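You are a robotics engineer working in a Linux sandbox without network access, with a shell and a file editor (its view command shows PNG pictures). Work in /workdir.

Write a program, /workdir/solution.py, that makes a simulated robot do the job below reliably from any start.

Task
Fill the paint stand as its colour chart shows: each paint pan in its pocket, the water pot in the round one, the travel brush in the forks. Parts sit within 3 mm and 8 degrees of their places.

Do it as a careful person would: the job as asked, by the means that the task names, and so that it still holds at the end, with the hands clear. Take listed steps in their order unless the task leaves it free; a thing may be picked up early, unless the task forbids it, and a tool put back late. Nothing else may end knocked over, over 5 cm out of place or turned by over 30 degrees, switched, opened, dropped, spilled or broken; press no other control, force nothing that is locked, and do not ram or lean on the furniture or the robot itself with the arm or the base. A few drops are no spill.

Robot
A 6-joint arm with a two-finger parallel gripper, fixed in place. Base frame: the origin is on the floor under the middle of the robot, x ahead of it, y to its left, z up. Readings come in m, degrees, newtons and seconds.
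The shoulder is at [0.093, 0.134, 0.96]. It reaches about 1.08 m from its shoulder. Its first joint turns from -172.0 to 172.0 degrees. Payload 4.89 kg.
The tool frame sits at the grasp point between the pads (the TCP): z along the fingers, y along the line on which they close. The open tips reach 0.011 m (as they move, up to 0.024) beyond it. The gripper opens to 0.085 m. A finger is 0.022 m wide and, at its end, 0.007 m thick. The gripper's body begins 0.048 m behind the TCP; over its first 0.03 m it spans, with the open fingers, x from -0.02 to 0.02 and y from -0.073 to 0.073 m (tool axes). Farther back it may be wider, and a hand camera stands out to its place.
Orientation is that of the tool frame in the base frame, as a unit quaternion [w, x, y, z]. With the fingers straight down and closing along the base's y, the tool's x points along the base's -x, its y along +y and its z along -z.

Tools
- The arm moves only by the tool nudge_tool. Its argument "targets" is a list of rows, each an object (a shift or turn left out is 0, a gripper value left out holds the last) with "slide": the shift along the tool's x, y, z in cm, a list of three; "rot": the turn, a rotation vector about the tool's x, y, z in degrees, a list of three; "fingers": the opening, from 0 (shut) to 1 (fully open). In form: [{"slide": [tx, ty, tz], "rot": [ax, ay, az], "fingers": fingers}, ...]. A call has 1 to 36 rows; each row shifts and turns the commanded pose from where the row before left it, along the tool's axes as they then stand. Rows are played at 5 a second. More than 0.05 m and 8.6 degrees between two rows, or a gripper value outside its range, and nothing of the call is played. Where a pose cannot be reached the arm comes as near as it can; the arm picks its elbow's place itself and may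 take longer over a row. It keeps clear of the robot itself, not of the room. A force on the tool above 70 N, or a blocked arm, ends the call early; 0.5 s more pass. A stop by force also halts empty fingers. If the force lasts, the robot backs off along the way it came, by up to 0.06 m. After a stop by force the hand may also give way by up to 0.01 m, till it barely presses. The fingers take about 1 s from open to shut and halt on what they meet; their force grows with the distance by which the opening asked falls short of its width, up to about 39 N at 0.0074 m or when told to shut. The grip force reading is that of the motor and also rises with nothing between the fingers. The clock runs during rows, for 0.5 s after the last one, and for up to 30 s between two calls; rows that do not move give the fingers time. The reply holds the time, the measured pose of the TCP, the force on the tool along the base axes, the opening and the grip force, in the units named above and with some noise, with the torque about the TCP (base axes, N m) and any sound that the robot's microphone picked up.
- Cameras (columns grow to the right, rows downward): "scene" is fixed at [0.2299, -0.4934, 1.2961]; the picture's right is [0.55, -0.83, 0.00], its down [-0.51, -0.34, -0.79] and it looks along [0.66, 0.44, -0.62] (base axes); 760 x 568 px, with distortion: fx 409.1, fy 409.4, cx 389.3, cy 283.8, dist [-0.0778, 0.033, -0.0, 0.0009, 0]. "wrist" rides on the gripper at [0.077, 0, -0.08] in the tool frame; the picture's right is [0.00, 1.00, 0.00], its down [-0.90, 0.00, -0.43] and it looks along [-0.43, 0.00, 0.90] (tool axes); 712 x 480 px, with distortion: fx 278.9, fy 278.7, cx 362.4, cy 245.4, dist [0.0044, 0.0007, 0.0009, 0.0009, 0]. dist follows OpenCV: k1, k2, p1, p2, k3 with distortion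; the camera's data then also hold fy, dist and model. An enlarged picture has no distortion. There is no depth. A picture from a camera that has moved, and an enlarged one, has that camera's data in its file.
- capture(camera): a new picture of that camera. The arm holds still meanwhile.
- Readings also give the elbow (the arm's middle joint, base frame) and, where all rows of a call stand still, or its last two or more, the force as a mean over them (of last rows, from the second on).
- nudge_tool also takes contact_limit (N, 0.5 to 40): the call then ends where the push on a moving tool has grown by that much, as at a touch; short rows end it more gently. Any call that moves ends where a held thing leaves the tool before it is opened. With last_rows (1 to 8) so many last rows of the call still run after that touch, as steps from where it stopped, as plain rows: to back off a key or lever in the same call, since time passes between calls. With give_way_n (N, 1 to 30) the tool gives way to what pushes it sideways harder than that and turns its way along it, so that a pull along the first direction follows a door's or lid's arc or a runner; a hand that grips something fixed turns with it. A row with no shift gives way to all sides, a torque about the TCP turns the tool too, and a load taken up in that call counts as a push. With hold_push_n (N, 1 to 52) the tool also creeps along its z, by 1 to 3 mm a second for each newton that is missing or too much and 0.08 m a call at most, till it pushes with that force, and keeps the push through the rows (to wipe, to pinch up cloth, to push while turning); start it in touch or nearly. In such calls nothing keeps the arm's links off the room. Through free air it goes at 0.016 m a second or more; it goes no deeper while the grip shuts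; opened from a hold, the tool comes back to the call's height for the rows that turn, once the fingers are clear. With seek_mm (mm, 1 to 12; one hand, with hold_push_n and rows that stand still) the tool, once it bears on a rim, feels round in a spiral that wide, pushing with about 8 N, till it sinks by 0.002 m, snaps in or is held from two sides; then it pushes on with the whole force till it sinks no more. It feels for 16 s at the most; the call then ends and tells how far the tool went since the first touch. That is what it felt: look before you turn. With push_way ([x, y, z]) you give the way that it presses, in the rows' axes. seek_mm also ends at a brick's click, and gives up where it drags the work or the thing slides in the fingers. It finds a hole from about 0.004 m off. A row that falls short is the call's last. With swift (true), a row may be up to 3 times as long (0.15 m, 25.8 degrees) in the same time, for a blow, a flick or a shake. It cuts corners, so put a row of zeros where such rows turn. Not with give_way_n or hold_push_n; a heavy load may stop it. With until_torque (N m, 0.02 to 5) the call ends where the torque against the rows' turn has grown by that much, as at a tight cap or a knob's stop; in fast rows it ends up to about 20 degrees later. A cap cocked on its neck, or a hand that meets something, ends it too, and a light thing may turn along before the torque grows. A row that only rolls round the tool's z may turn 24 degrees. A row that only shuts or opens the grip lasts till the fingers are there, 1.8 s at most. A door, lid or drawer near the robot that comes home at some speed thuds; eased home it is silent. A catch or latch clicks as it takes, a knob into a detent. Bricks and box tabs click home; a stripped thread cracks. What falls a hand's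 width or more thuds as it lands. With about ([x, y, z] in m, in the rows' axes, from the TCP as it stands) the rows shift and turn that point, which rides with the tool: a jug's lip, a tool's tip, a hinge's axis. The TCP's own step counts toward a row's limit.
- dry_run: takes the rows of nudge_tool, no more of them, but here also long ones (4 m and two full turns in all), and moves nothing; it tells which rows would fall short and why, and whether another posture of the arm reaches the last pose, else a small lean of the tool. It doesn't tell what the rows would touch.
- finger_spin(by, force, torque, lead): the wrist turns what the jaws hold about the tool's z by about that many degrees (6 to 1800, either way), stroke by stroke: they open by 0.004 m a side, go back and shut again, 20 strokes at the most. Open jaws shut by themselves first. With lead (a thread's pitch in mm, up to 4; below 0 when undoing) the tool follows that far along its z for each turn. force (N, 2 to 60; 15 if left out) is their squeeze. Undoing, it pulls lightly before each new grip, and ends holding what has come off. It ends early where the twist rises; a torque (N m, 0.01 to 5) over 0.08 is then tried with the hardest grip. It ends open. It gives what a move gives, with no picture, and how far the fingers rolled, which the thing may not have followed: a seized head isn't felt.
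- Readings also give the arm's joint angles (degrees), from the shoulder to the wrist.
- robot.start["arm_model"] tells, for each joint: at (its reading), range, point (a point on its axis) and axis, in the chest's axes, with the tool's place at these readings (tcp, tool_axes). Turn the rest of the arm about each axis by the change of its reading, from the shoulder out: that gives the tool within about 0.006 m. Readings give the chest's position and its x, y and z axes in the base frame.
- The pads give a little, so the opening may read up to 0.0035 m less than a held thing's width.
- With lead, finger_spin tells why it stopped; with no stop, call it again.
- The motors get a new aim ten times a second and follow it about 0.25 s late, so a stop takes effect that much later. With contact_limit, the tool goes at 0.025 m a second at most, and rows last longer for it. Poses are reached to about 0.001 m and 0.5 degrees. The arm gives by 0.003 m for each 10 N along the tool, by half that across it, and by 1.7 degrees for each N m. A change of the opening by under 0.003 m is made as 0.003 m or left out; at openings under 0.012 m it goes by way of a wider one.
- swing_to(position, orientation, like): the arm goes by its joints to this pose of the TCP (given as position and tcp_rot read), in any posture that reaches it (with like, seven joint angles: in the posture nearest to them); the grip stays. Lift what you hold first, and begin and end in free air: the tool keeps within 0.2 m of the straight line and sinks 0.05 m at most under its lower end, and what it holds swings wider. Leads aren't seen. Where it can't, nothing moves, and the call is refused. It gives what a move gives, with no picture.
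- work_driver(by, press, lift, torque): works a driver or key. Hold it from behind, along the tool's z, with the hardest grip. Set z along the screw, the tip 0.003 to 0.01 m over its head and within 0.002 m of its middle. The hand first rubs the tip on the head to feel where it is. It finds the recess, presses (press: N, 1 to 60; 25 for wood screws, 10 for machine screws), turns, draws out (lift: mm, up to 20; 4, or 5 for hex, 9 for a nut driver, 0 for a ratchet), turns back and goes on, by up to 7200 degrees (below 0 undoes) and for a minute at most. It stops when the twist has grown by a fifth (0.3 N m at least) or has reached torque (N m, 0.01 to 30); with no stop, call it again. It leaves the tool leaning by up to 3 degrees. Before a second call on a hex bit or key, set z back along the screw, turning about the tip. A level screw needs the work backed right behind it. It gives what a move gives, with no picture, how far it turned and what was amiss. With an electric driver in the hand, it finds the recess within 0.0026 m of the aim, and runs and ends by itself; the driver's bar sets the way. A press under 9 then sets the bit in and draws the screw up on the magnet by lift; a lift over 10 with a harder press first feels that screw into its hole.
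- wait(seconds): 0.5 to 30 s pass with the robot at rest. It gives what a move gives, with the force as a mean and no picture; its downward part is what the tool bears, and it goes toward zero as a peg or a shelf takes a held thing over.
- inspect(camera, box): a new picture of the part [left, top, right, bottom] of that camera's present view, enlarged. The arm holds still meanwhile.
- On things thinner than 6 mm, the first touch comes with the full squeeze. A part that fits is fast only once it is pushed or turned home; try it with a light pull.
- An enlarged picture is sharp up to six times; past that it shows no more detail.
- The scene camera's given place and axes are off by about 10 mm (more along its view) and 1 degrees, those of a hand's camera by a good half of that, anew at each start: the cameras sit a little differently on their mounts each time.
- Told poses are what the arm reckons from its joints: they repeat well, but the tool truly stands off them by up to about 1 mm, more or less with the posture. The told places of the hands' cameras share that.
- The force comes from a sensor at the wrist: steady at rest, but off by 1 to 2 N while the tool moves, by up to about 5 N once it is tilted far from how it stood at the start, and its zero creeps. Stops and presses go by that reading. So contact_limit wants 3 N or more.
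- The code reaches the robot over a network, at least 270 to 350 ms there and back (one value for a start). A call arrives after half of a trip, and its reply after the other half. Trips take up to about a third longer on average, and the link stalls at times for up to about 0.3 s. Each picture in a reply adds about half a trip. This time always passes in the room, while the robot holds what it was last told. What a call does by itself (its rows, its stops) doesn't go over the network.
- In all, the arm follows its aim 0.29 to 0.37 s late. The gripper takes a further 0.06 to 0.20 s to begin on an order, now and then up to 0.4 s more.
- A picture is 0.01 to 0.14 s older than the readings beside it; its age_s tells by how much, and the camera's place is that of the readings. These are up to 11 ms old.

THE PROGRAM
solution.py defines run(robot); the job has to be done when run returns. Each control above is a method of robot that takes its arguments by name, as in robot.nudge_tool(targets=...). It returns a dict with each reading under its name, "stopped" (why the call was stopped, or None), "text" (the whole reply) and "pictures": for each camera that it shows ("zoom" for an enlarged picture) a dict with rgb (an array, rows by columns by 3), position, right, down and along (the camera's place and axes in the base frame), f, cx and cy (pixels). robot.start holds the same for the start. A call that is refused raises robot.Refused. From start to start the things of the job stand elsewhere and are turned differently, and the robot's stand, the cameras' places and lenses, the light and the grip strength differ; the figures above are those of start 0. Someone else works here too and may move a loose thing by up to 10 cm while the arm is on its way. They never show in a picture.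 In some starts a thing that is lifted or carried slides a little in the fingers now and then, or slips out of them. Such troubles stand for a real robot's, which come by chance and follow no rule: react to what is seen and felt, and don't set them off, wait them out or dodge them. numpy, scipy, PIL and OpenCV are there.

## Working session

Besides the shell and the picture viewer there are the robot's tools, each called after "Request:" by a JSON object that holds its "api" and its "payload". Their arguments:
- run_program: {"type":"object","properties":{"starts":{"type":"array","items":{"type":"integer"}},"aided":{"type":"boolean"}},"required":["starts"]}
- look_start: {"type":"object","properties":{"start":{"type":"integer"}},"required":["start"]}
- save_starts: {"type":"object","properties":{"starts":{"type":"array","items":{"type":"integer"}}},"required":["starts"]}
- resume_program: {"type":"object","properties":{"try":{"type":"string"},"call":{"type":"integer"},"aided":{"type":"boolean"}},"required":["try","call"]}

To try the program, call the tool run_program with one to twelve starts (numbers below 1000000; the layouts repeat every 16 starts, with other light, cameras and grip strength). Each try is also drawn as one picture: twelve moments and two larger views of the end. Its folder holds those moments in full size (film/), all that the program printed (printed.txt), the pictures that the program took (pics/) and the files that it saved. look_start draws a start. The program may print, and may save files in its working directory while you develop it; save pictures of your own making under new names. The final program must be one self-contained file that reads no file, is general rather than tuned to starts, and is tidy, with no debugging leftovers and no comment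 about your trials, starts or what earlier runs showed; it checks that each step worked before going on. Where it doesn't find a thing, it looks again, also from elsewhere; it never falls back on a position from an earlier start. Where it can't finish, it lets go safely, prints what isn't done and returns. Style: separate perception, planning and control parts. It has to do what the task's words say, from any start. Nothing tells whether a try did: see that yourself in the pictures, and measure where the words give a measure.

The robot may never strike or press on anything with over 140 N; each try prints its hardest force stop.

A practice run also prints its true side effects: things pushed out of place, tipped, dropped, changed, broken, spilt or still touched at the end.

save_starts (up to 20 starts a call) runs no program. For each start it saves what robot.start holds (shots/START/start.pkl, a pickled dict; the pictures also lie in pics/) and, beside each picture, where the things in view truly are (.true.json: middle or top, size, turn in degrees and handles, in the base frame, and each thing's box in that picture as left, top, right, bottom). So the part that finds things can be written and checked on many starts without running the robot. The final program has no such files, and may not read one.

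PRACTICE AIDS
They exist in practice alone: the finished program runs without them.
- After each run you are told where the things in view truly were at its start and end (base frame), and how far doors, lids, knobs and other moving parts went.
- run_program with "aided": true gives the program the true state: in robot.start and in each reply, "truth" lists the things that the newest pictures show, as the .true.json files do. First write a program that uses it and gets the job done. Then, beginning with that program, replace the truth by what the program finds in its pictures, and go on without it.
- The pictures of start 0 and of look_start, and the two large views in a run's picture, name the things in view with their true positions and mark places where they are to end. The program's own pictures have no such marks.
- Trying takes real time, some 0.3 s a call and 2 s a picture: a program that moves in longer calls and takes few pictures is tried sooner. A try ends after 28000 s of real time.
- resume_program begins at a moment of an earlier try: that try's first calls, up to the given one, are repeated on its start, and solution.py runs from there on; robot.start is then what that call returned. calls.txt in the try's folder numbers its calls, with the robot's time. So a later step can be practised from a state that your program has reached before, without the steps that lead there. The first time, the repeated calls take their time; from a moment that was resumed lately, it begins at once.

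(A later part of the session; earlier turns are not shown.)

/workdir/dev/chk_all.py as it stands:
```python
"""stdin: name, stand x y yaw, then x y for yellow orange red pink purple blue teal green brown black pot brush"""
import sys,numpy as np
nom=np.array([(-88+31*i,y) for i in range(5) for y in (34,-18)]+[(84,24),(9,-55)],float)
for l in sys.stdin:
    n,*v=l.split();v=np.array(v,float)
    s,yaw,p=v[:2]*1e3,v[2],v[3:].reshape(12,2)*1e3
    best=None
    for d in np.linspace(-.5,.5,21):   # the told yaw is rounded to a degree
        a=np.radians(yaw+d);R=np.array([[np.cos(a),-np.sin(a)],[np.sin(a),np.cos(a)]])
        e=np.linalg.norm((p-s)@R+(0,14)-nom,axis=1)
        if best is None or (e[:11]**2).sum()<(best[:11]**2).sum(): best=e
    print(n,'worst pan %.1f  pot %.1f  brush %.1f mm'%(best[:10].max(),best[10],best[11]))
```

Request:
{"api": "run_program", "payload": {"starts": [712,716,717,718,728,732,733,734,707,715], "aided": false}}

```text
start 712: the program ran to its end; ended at 537 s after 217 calls; force stops 0; side effects: none; picture: runs/031_start712/film.png
truly, at the start (base frame, m): paint stand middle [0.892, 0.004, 0.813], turned -19.0 degrees; yellow paint pan middle [0.92, 0.297, 0.772], turned -82.0 degrees; orange paint pan middle [0.864, -0.297, 0.772], turned 0.0 degrees; red paint pan middle [0.879, 0.253, 0.772], turned 43.0 degrees; pink paint pan middle [0.792, -0.202, 0.772], turned -90.0 degrees; purple paint pan middle [0.876, 0.304, 0.772], turned 162.0 degrees; blue paint pan middle [0.824, 0.295, 0.772], turned -20.0 degrees; teal paint pan middle [0.851, -0.19, 0.772], turned -65.0 degrees; green paint pan middle [0.918, 0.191, 0.772], turned -65.0 degrees; brown paint pan middle [0.873, -0.241, 0.772], turned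 -109.0 degrees; black paint pan middle [0.859, 0.201, 0.772], turned -179.0 degrees; water pot middle [0.807, -0.297, 0.782], turned -80.0 degrees; travel brush middle [0.914, -0.235, 0.782], turned -80.0 degrees
truly, at the end (base frame, m): paint stand middle [0.888, 0.005, 0.813], turned -19.0 degrees; yellow paint pan middle [0.811, 0.052, 0.77], turned -19.0 degrees; orange paint pan middle [0.795, 0.003, 0.77], turned -19.0 degrees; red paint pan middle [0.841, 0.042, 0.77], turned -19.0 degrees; pink paint pan middle [0.824, -0.007, 0.77], turned -19.0 degrees; purple paint pan middle [0.87, 0.032, 0.77], turned 161.0 degrees; blue paint pan middle [0.853, -0.017, 0.77], turned -19.0 degrees; teal paint pan middle [0.899, 0.022, 0.77], turned -19.0 degrees; green paint pan middle [0.883, -0.027, 0.77], turned -19.0 degrees; brown paint pan middle [0.929, 0.012, 0.77], turned -19.0 degrees; black paint pan middle [0.912, -0.037, 0.77], turned -19.0 degrees; water pot middle [0.971, -0.013, 0.78], turned -65.0 degrees; travel brush middle [0.874, -0.064, 0.785], turned -19.0 degrees; wood chip middle [1.078, -0.027, 0.751], turned -102.0 degrees; brush board middle [0.856, -0.244, 0.768], turned -80.0 degrees; front bumper middle [1.093, 0.027, 0.751], turned -12.0 degrees
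The stand is filled.

start 716: the program ran to its end; ended at 615 s after 237 calls; force stops 0; side effects: none; picture: runs/031_start716/film.png
truly, at the start (base frame, m): paint stand middle [0.907, -0.102, 0.813], turned 65.0 degrees; yellow paint pan middle [0.92, 0.197, 0.772], turned -82.0 degrees; orange paint pan middle [0.868, -0.399, 0.772], turned -10.0 degrees; red paint pan middle [0.821, 0.117, 0.772], turned 129.0 degrees; pink paint pan middle [0.814, -0.293, 0.772], turned -100.0 degrees; purple paint pan middle [0.92, 0.145, 0.772], turned -105.0 degrees; blue paint pan middle [0.824, 0.195, 0.772], turned -20.0 degrees; teal paint pan middle [0.874, -0.291, 0.772], turned -75.0 degrees; green paint pan middle [0.918, 0.091, 0.772], turned -65.0 degrees; brown paint pan middle [0.87, -0.347, 0.772], turned -95.0 degrees; black paint pan middle [0.87, 0.153, 0.772], turned 153.0 degrees; water pot middle [0.812, -0.389, 0.782], turned -90.0 degrees; travel brush middle [0.928, -0.346, 0.782], turned -90.0 degrees
truly, at the end (base frame, m): paint stand middle [0.907, -0.1, 0.813], turned 54.0 degrees; yellow paint pan middle [0.839, -0.16, 0.77], turned 54.0 degrees; orange paint pan middle [0.882, -0.19, 0.77], turned 54.0 degrees; red paint pan middle [0.858, -0.135, 0.77], turned -126.0 degrees; pink paint pan middle [0.9, -0.166, 0.77], turned 54.0 degrees; purple paint pan middle [0.876, -0.109, 0.77], turned -126.0 degrees; blue paint pan middle [0.918, -0.14, 0.77], turned 54.0 degrees; teal paint pan middle [0.894, -0.085, 0.77], turned 54.0 degrees; green paint pan middle [0.936, -0.115, 0.77], turned 54.0 degrees; brown paint pan middle [0.913, -0.06, 0.77], turned 54.0 degrees; black paint pan middle [0.955, -0.09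, 0.77], turned -126.0 degrees; water pot middle [0.948, -0.026, 0.78], turned -52.0 degrees; travel brush middle [0.969, -0.134, 0.785], turned 54.0 degrees; brush board middle [0.87, -0.345, 0.768], turned -90.0 degrees; wood chip middle [1.078, -0.126, 0.751], turned -102.0 degrees; front bumper middle [1.093, -0.073, 0.751], turned -12.0 degrees
The stand is filled.

start 717: the program ran to its end; ended at 578 s after 223 calls; force stops 0; side effects: none; picture: runs/031_start717/film.png
truly, at the start (base frame, m): paint stand middle [0.865, -0.072, 0.813], turned -163.0 degrees; yellow paint pan middle [0.854, 0.2, 0.772], turned 172.0 degrees; orange paint pan middle [0.858, -0.402, 0.772], turned 26.0 degrees; red paint pan middle [0.772, 0.091, 0.772], turned 5.0 degrees; pink paint pan middle [0.758, -0.315, 0.772], turned -89.0 degrees; purple paint pan middle [0.87, 0.145, 0.772], turned -105.0 degrees; blue paint pan middle [0.774, 0.195, 0.772], turned -20.0 degrees; teal paint pan middle [0.817, -0.301, 0.772], turned -64.0 degrees; green paint pan middle [0.868, 0.091, 0.772], turned -65.0 degrees; brown paint pan middle [0.823, -0.357, 0.772], turned -84.0 degrees; black paint pan middle [0.787, 0.14, 0.772], turned 44.0 degrees; water pot middle [0.774, -0.409, 0.782], turned -79.0 degrees; travel brush middle [0.88, -0.345, 0.782], turned -79.0 degrees
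truly, at the end (base frame, m): paint stand middle [0.865, -0.072, 0.813], turned -163.0 degrees; yellow paint pan middle [0.955, -0.064, 0.77], turned -163.0 degrees; orange paint pan middle [0.94, -0.015, 0.77], turned 17.0 degrees; red paint pan middle [0.925, -0.073, 0.77], turned 17.0 degrees; pink paint pan middle [0.91, -0.024, 0.77], turned 17.0 degrees; purple paint pan middle [0.896, -0.082, 0.77], turned -163.0 degrees; blue paint pan middle [0.88, -0.034, 0.77], turned 17.0 degrees; teal paint pan middle [0.866, -0.092, 0.77], turned 18.0 degrees; green paint pan middle [0.851, -0.043, 0.77], turned -163.0 degrees; brown paint pan middle [0.836, -0.101, 0.77], turned 17.0 degrees; black paint pan middle [0.821, -0.051, 0.77], turned 17.0 degrees; water pot middle [0.788, -0.105, 0.78], turned -61.0 degrees; travel brush middle [0.836, -0.008, 0.785], turned -163.0 degrees; front bumper middle [1.043, -0.073, 0.751], turned -12.0 degrees; brush board middle [0.823, -0.355, 0.768], turned -79.0 degrees; rear bumper middle [1.067, -0.04, 0.751], turned -49.0 degrees
The stand is filled.

start 718: the program ran to its end; ended at 585 s after 225 calls; force stops 0; side effects: none; picture: runs/031_start718/film.png
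truly, at the start (base frame, m): paint stand middle [0.863, 0.052, 0.813], turned 168.0 degrees; yellow paint pan middle [0.87, 0.347, 0.772], turned -82.0 degrees; orange paint pan middle [0.81, -0.244, 0.772], turned 5.0 degrees; red paint pan middle [0.819, 0.251, 0.772], turned -134.0 degrees; pink paint pan middle [0.731, -0.155, 0.772], turned -85.0 degrees; purple paint pan middle [0.869, 0.248, 0.772], turned 139.0 degrees; blue paint pan middle [0.856, 0.311, 0.772], turned -99.0 degrees; teal paint pan middle [0.789, -0.138, 0.772], turned -60.0 degrees; green paint pan middle [0.77, 0.244, 0.772], turned -157.0 degrees; brown paint pan middle [0.782, -0.192, 0.772], turned 130.0 degrees; black paint pan middle [0.776, 0.293, 0.772], turned -90.0 degrees; water pot middle [0.754, -0.248, 0.782], turned -75.0 degrees; travel brush middle [0.855, -0.177, 0.782], turned -75.0 degrees; pan board middle [0.82, 0.295, 0.758], turned -90.0 degrees
truly, at the end (base frame, m): paint stand middle [0.863, 0.052, 0.813], turned 168.0 degrees; yellow paint pan middle [0.945, 0.014, 0.77], turned 167.0 degrees; orange paint pan middle [0.956, 0.064, 0.77], turned -12.0 degrees; red paint pan middle [0.914, 0.021, 0.77], turned -12.0 degrees; pink paint pan middle [0.926, 0.072, 0.77], turned 168.0 degrees; purple paint pan middle [0.884, 0.027, 0.77], turned 168.0 degrees; blue paint pan middle [0.895, 0.078, 0.77], turned 168.0 degrees; teal paint pan middle [0.853, 0.034, 0.77], turned -12.0 degrees; green paint pan middle [0.864, 0.084, 0.77], turned 168.0 degrees; brown paint pan middle [0.824, 0.041, 0.77], turned 168.0 degrees; black paint pan middle [0.835, 0.091, 0.77], turned 168.0 degrees; water pot middle [0.779, 0.061, 0.78], turned -49.0 degrees; travel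 brush middle [0.869, 0.122, 0.785], turned 168.0 degrees; pan board middle [0.82, 0.295, 0.758], turned -90.0 degrees; front bumper middle [1.043, 0.077, 0.751], turned -12.0 degrees; rear bumper middle [1.067, 0.11, 0.751], turned -49.0 degrees
The stand is filled.

start 728: the program ran to its end; ended at 557 s after 217 calls; force stops 0; side effects: none; picture: runs/031_start728/film.png
truly, at the start (base frame, m): paint stand middle [0.892, 0.005, 0.813], turned -19.0 degrees; yellow paint pan middle [0.92, 0.297, 0.772], turned -82.0 degrees; orange paint pan middle [0.864, -0.297, 0.772], turned 0.0 degrees; red paint pan middle [0.879, 0.253, 0.772], turned 43.0 degrees; pink paint pan middle [0.792, -0.202, 0.772], turned -90.0 degrees; purple paint pan middle [0.876, 0.304, 0.772], turned 162.0 degrees; blue paint pan middle [0.824, 0.295, 0.772], turned -20.0 degrees; teal paint pan middle [0.851, -0.19, 0.772], turned -65.0 degrees; green paint pan middle [0.918, 0.191, 0.772], turned -65.0 degrees; brown paint pan middle [0.873, -0.241, 0.772], turned -109.0 degrees; black paint pan middle [0.859, 0.201, 0.772], turned -179.0 degrees; water pot middle [0.807, -0.297, 0.782], turned -80.0 degrees; travel brush middle [0.914, -0.234, 0.782], turned -80.0 degrees
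truly, at the end (base frame, m): paint stand middle [0.891, 0.005, 0.813], turned -19.0 degrees; yellow paint pan middle [0.813, 0.052, 0.77], turned -19.0 degrees; orange paint pan middle [0.797, 0.003, 0.77], turned -19.0 degrees; red paint pan middle [0.843, 0.042, 0.77], turned -19.0 degrees; pink paint pan middle [0.826, -0.007, 0.77], turned -19.0 degrees; purple paint pan middle [0.872, 0.032, 0.77], turned 161.0 degrees; blue paint pan middle [0.855, -0.017, 0.77], turned -19.0 degrees; teal paint pan middle [0.901, 0.022, 0.77], turned -19.0 degrees; green paint pan middle [0.884, -0.027, 0.77], turned -19.0 degrees; brown paint pan middle [0.931, 0.012, 0.77], turned -19.0 degrees; black paint pan middle [0.914, -0.037, 0.77], turned -19.0 degrees; water pot middle [0.973, -0.013, 0.78], turned -59.0 degrees; travel brush middle [0.877, -0.064, 0.785], turned -19.0 degrees; brush board middle [0.857, -0.244, 0.768], turned -80.0 degrees; wood chip middle [1.078, -0.026, 0.751], turned -102.0 degrees; front bumper middle [1.093, 0.027, 0.751], turned -12.0 degrees
The stand is filled.

start 732: the program ran to its end; ended at 646 s after 238 calls; force stops 0; side effects: none; picture: runs/031_start732/film.png
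truly, at the start (base frame, m): paint stand middle [0.907, -0.102, 0.813], turned 65.0 degrees; yellow paint pan middle [0.92, 0.197, 0.772], turned -82.0 degrees; orange paint pan middle [0.868, -0.399, 0.772], turned -10.0 degrees; red paint pan middle [0.821, 0.117, 0.772], turned 129.0 degrees; pink paint pan middle [0.814, -0.293, 0.772], turned -100.0 degrees; purple paint pan middle [0.92, 0.145, 0.772], turned -105.0 degrees; blue paint pan middle [0.824, 0.195, 0.772], turned -20.0 degrees; teal paint pan middle [0.874, -0.291, 0.772], turned -75.0 degrees; green paint pan middle [0.918, 0.091, 0.772], turned -65.0 degrees; brown paint pan middle [0.87, -0.347, 0.772], turned -95.0 degrees; black paint pan middle [0.87, 0.153, 0.772], turned 153.0 degrees; water pot middle [0.812, -0.389, 0.782], turned -90.0 degrees; travel brush middle [0.928, -0.346, 0.782], turned -90.0 degrees
truly, at the end (base frame, m): paint stand middle [0.91, -0.1, 0.813], turned 56.0 degrees; yellow paint pan middle [0.844, -0.161, 0.77], turned 55.0 degrees; orange paint pan middle [0.886, -0.19, 0.77], turned 56.0 degrees; red paint pan middle [0.862, -0.135, 0.77], turned -125.0 degrees; pink paint pan middle [0.903, -0.165, 0.77], turned 56.0 degrees; purple paint pan middle [0.879, -0.11, 0.77], turned -124.0 degrees; blue paint pan middle [0.922, -0.14, 0.77], turned 56.0 degrees; teal paint pan middle [0.896, -0.085, 0.77], turned 56.0 degrees; green paint pan middle [0.939, -0.114, 0.77], turned 56.0 degrees; brown paint pan middle [0.914, -0.059, 0.77], turned 55.0 degrees; black paint pan middle [0.957, -0.088, 0.77], turned -124.0 degrees; water pot middle [0.949, -0.025, 0.78], turned -54.0 degrees; travel brush middle [0.972, -0.131, 0.785], turned 56.0 degrees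; wood chip middle [1.078, -0.126, 0.751], turned -102.0 degrees; front bumper middle [1.093, -0.073, 0.751], turned -12.0 degrees; rear bumper middle [1.117, -0.04, 0.751], turned -49.0 degrees
The stand is filled.

start 733: the program ran to its end; ended at 577 s after 237 calls; force stops 0; side effects: none; picture: runs/031_start733/film.png
truly, at the start (base frame, m): paint stand middle [0.865, -0.072, 0.813], turned -163.0 degrees; yellow paint pan middle [0.854, 0.2, 0.772], turned 172.0 degrees; orange paint pan middle [0.858, -0.402, 0.772], turned 26.0 degrees; red paint pan middle [0.772, 0.091, 0.772], turned 5.0 degrees; pink paint pan middle [0.758, -0.315, 0.772], turned -89.0 degrees; purple paint pan middle [0.87, 0.145, 0.772], turned -105.0 degrees; blue paint pan middle [0.774, 0.195, 0.772], turned -20.0 degrees; teal paint pan middle [0.817, -0.301, 0.772], turned -64.0 degrees; green paint pan middle [0.868, 0.091, 0.772], turned -65.0 degrees; brown paint pan middle [0.823, -0.357, 0.772], turned -84.0 degrees; black paint pan middle [0.787, 0.14, 0.772], turned 44.0 degrees; water pot middle [0.774, -0.409, 0.782], turned -79.0 degrees; travel brush middle [0.88, -0.345, 0.782], turned -79.0 degrees
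truly, at the end (base frame, m): paint stand middle [0.866, -0.072, 0.813], turned -162.0 degrees; yellow paint pan middle [0.956, -0.064, 0.77], turned -162.0 degrees; orange paint pan middle [0.94, -0.014, 0.77], turned 18.0 degrees; red paint pan middle [0.927, -0.073, 0.77], turned 18.0 degrees; pink paint pan middle [0.91, -0.024, 0.77], turned 18.0 degrees; purple paint pan middle [0.897, -0.083, 0.77], turned -163.0 degrees; blue paint pan middle [0.881, -0.034, 0.77], turned 18.0 degrees; teal paint pan middle [0.867, -0.092, 0.77], turned 18.0 degrees; green paint pan middle [0.852, -0.042, 0.77], turned -163.0 degrees; brown paint pan middle [0.837, -0.101, 0.77], turned 17.0 degrees; black paint pan middle [0.822, -0.052, 0.77], turned 17.0 degrees; water pot middle [0.789, -0.106, 0.78], turned -61.0 degrees; travel brush middle [0.836, -0.009, 0.785], turned -162.0 degrees; front bumper middle [1.043, -0.073, 0.751], turned -12.0 degrees; pan board middle [0.82, 0.145, 0.758], turned -90.0 degrees; rear bumper middle [1.067, -0.04, 0.751], turned -49.0 degrees
Setback with pan 1 of the front row: it cannot reach its place as it is held.
The stand is filled.

start 734: the program ran to its end; ended at 566 s after 219 calls; force stops 0; side effects: none; picture: runs/031_start734/film.png
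truly, at the start (base frame, m): paint stand middle [0.863, 0.052, 0.813], turned 168.0 degrees; yellow paint pan middle [0.87, 0.347, 0.772], turned -82.0 degrees; orange paint pan middle [0.81, -0.244, 0.772], turned 5.0 degrees; red paint pan middle [0.819, 0.251, 0.772], turned -134.0 degrees; pink paint pan middle [0.731, -0.155, 0.772], turned -85.0 degrees; purple paint pan middle [0.869, 0.248, 0.772], turned 139.0 degrees; blue paint pan middle [0.856, 0.311, 0.772], turned -99.0 degrees; teal paint pan middle [0.789, -0.138, 0.772], turned -60.0 degrees; green paint pan middle [0.77, 0.244, 0.772], turned -157.0 degrees; brown paint pan middle [0.782, -0.192, 0.772], turned 130.0 degrees; black paint pan middle [0.776, 0.293, 0.772], turned -90.0 degrees; water pot middle [0.754, -0.248, 0.782], turned -75.0 degrees; travel brush middle [0.855, -0.177, 0.782], turned -75.0 degrees; brush board middle [0.799, -0.191, 0.768], turned -75.0 degrees
truly, at the end (base frame, m): paint stand middle [0.863, 0.053, 0.813], turned 167.0 degrees; yellow paint pan middle [0.944, 0.014, 0.77], turned -13.0 degrees; orange paint pan middle [0.955, 0.065, 0.77], turned -13.0 degrees; red paint pan middle [0.914, 0.021, 0.77], turned 168.0 degrees; pink paint pan middle [0.925, 0.072, 0.77], turned -12.0 degrees; purple paint pan middle [0.884, 0.028, 0.77], turned 167.0 degrees; blue paint pan middle [0.895, 0.078, 0.77], turned 168.0 degrees; teal paint pan middle [0.854, 0.035, 0.77], turned -12.0 degrees; green paint pan middle [0.865, 0.085, 0.77], turned 167.0 degrees; brown paint pan middle [0.823, 0.041, 0.77], turned 167.0 degrees; black paint pan middle [0.834, 0.091, 0.77], turned 167.0 degrees; water pot middle [0.779, 0.061, 0.78], turned -48.0 degrees;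 travel brush middle [0.869, 0.122, 0.785], turned 168.0 degrees; pan board middle [0.82, 0.295, 0.758], turned -90.0 degrees; front bumper middle [1.043, 0.077, 0.751], turned -12.0 degrees; rear bumper middle [1.067, 0.11, 0.751], turned -49.0 degrees
The stand is filled.

start 707: the program ran to its end; ended at 567 s after 216 calls; force stops 0; side effects: none; picture: runs/031_start707/film.png
truly, at the start (base frame, m): paint stand middle [0.774, 0.007, 0.813], turned -161.0 degrees; yellow paint pan middle [0.82, 0.297, 0.772], turned -82.0 degrees; orange paint pan middle [0.744, -0.302, 0.772], turned -10.0 degrees; red paint pan middle [0.738, 0.189, 0.772], turned -76.0 degrees; pink paint pan middle [0.69, -0.196, 0.772], turned -100.0 degrees; purple paint pan middle [0.82, 0.245, 0.772], turned -105.0 degrees; blue paint pan middle [0.724, 0.295, 0.772], turned -20.0 degrees; teal paint pan middle [0.75, -0.194, 0.772], turned -75.0 degrees; green paint pan middle [0.769, 0.287, 0.772], turned -52.0 degrees; brown paint pan middle [0.737, -0.257, 0.772], turned 177.0 degrees; black paint pan middle [0.771, 0.23, 0.772], turned 110.0 degrees; water pot middle [0.688, -0.292, 0.782], turned -90.0 degrees; travel brush middle [0.804, -0.249, 0.782], turned -90.0 degrees; pan board middle [0.77, 0.245, 0.758], turned -90.0 degrees
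truly, at the end (base frame, m): paint stand middle [0.774, 0.007, 0.813], turned -161.0 degrees; yellow paint pan middle [0.865, 0.017, 0.77], turned -161.0 degrees; orange paint pan middle [0.848, 0.066, 0.77], turned 19.0 degrees; red paint pan middle [0.835, 0.007, 0.77], turned -161.0 degrees; pink paint pan middle [0.818, 0.056, 0.77], turned -161.0 degrees; purple paint pan middle [0.806, -0.003, 0.77], turned -161.0 degrees; blue paint pan middle [0.789, 0.046, 0.77], turned 19.0 degrees; teal paint pan middle [0.776, -0.013, 0.77], turned 19.0 degrees; green paint pan middle [0.759, 0.036, 0.77], turned 19.0 degrees; brown paint pan middle [0.746, -0.024, 0.77], turned -161.0 degrees; black paint pan middle [0.73, 0.026, 0.77], turned 19.0 degrees; water pot middle [0.698, -0.03, 0.78], turned -74.0 degrees; travel brush middle [0.743, 0.07, 0.785], turned -161.0 degrees; brush board middle [0.747, -0.248, 0.768], turned -90.0 degrees; wood chip middle [0.978, -0.027, 0.751], turned -102.0 degrees; front bumper middle [0.993, 0.027, 0.751], turned -12.0 degrees
The stand is filled.

start 715: the program ran to its end; ended at 931 s after 335 calls; force stops 0; side effects: none; picture: runs/031_start715/film.png
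truly, at the start (base frame, m): paint stand middle [0.906, 0.063, 0.813], turned 11.0 degrees; yellow paint pan middle [0.92, 0.347, 0.772], turned -82.0 degrees; orange paint pan middle [0.856, -0.244, 0.772], turned -4.0 degrees; red paint pan middle [0.877, 0.3, 0.772], turned 6.0 degrees; pink paint pan middle [0.792, -0.144, 0.772], turned -94.0 degrees; purple paint pan middle [0.92, 0.295, 0.772], turned -105.0 degrees; blue paint pan middle [0.838, 0.345, 0.772], turned 56.0 degrees; teal paint pan middle [0.851, -0.136, 0.772], turned -69.0 degrees; green paint pan middle [0.894, 0.243, 0.772], turned -103.0 degrees; brown paint pan middle [0.836, -0.192, 0.772], turned 1.0 degrees; black paint pan middle [0.826, 0.293, 0.772], turned -90.0 degrees; water pot middle [0.8, -0.24, 0.782], turned -84.0 degrees; travel brush middle [0.911, -0.185, 0.782], turned -84.0 degrees
truly, at the end (base frame, m): paint stand middle [0.905, 0.063, 0.813], turned 10.0 degrees; yellow paint pan middle [0.815, 0.067, 0.77], turned 10.0 degrees; orange paint pan middle [0.824, 0.015, 0.77], turned 11.0 degrees; red paint pan middle [0.845, 0.072, 0.77], turned -170.0 degrees; pink paint pan middle [0.855, 0.021, 0.77], turned 10.0 degrees; purple paint pan middle [0.876, 0.077, 0.77], turned 10.0 degrees; blue paint pan middle [0.885, 0.026, 0.77], turned 10.0 degrees; teal paint pan middle [0.907, 0.083, 0.77], turned 10.0 degrees; green paint pan middle [0.916, 0.032, 0.77], turned -170.0 degrees; brown paint pan middle [0.937, 0.088, 0.77], turned 10.0 degrees; black paint pan middle [0.946, 0.037, 0.77], turned -169.0 degrees; water pot middle [0.986, 0.087, 0.78], turned -67.0 degrees; travel brush middle [0.927, -0.004, 0.785], turned 11.0 degrees; wood chip middle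 [1.078, 0.023, 0.751], turned -102.0 degrees; brush board middle [0.853, -0.19, 0.768], turned -84.0 degrees; front bumper middle [1.093, 0.077, 0.751], turned -12.0 degrees
Setback with pan 3 of the back row: it slipped out of the fingers.
The stand is filled.
```

```bash
cd /workdir; python3 dev/chk_all.py <<E
712 0.888 0.005 -19 0.811 0.052 0.795 0.003 0.841 0.042 0.824 -0.007 0.87 0.032 0.853 -0.017 0.899 0.022 0.883 -0.027 0.929 0.012 0.912 -0.037 0.971 -0.013 0.874 -0.064
716 0.907 -0.1 54 0.839 -0.16 0.882 -0.19 0.858 -0.135 0.9 -0.166 0.876 -0.109 0.918 -0.14 0.894 -0.085 0.936 -0.115 0.913 -0.06 0.955 -0.09 0.948 -0.026 0.969 -0.134
717 0.865 -0.072 -163 0.955 -0.064 0.94 -0.015 0.925 -0.073 0.91 -0.024 0.896 -0.082 0.88 -0.034 0.866 -0.092 0.851 -0.043 0.836 -0.101 0.821 -0.051 0.788 -0.105 0.836 -0.008
718 0.863 0.052 168 0.945 0.014 0.956 0.064 0.914 0.021 0.926 0.072 0.884 0.027 0.895 0.078 0.853 0.034 0.864 0.084 0.824 0.041 0.835 0.091 0.779 0.061 0.869 0.122
728 0.891 0.005 -19 0.813 0.052 0.797 0.003 0.843 0.042 0.826 -0.007 0.872 0.032 0.855 -0.017 0.901 0.022 0.884 -0.027 0.931 0.012 0.914 -0.037 0.973 -0.013 0.877 -0.064
732 0.91 -0.1 56 0.844 -0.161 0.886 -0.19 0.862 -0.135 0.903 -0.165 0.879 -0.11 0.922 -0.14 0.896 -0.085 0.939 -0.114 0.914 -0.059 0.957 -0.088 0.949 -0.025 0.972 -0.131
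733 0.866 -0.072 -162 0.956 -0.064 0.94 -0.014 0.927 -0.073 0.91 -0.024 0.897 -0.083 0.881 -0.034 0.867 -0.092 0.852 -0.042 0.837 -0.101 0.822 -0.052 0.789 -0.106 0.836 -0.009
734 0.863 0.053 167 0.944 0.014 0.955 0.065 0.914 0.021 0.925 0.072 0.884 0.028 0.895 0.078 0.854 0.035 0.865 0.085 0.823 0.041 0.834 0.091 0.779 0.061 0.869 0.122
707 0.774 0.007 -161 0.865 0.017 0.848 0.066 0.835 0.007 0.818 0.056 0.806 -0.003 0.789 0.046 0.776 -0.013 0.759 0.036 0.746 -0.024 0.73 0.026 0.698 -0.03 0.743 0.07
715 0.905 0.063 10 0.815 0.067 0.824 0.015 0.845 0.072 0.855 0.021 0.876 0.077 0.885 0.026 0.907 0.083 0.916 0.032 0.937 0.088 0.946 0.037 0.986 0.087 0.927 -0.004
E
md5sum solution.py
```

```text
712 worst pan 0.6  pot 0.5  brush 0.8 mm
716 worst pan 1.5  pot 0.0  brush 1.2 mm
717 worst pan 1.4  pot 1.5  brush 0.8 mm
718 worst pan 1.0  pot 0.8  brush 0.7 mm
728 worst pan 1.4  pot 0.8  brush 0.8 mm
732 worst pan 1.1  pot 0.4  brush 0.7 mm
733 worst pan 1.2  pot 1.0  brush 0.5 mm
734 worst pan 1.3  pot 0.5  brush 0.3 mm
707 worst pan 1.3  pot 0.4  brush 0.6 mm
715 worst pan 1.1  pot 0.9  brush 1.1 mm
2357461860e80be32e6e30fc3dca37fc  solution.py
```

View /workdir/runs/031_start715/film.png

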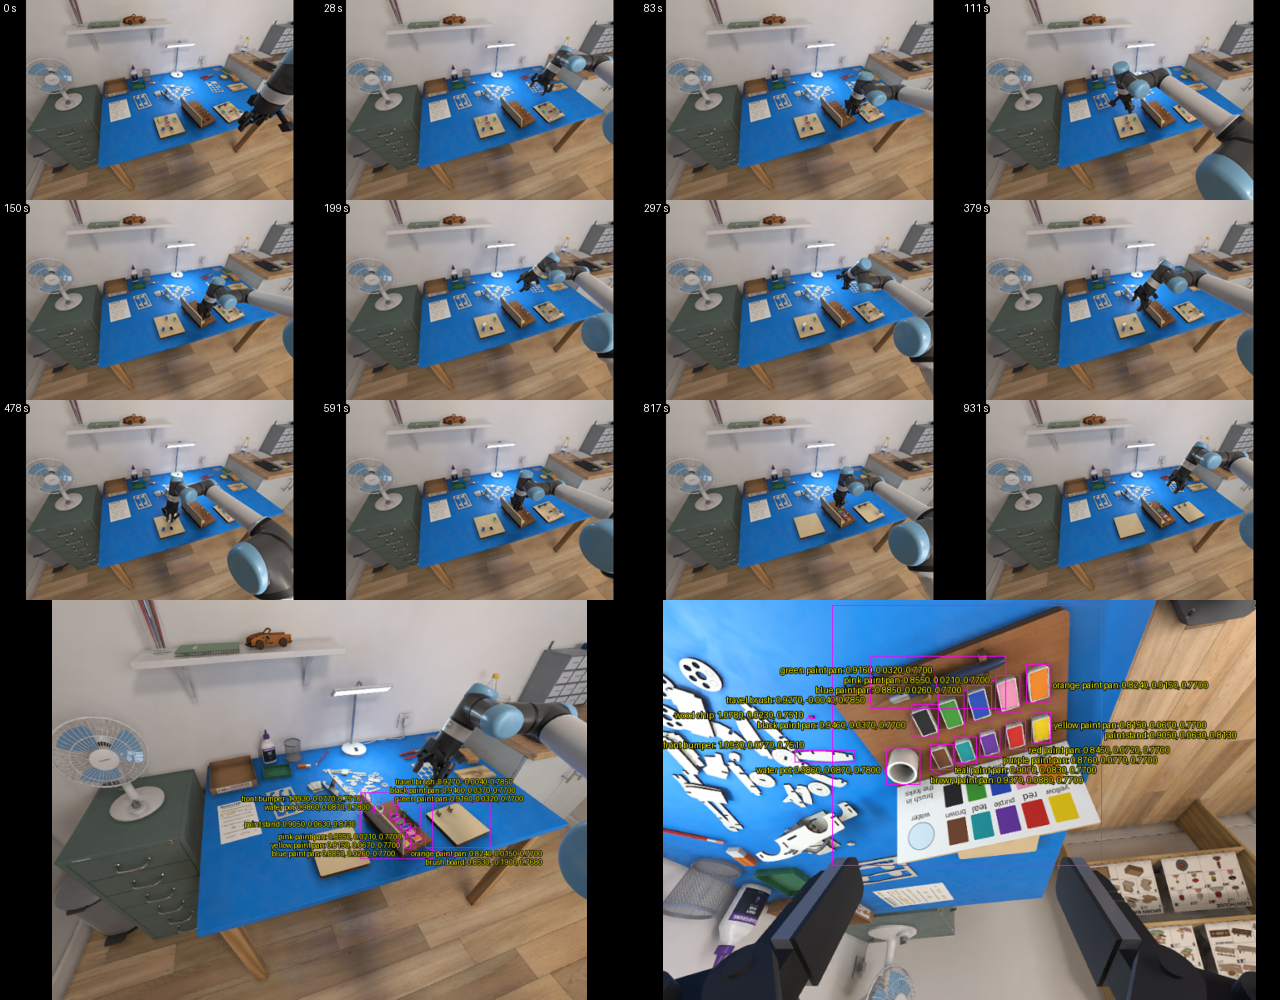

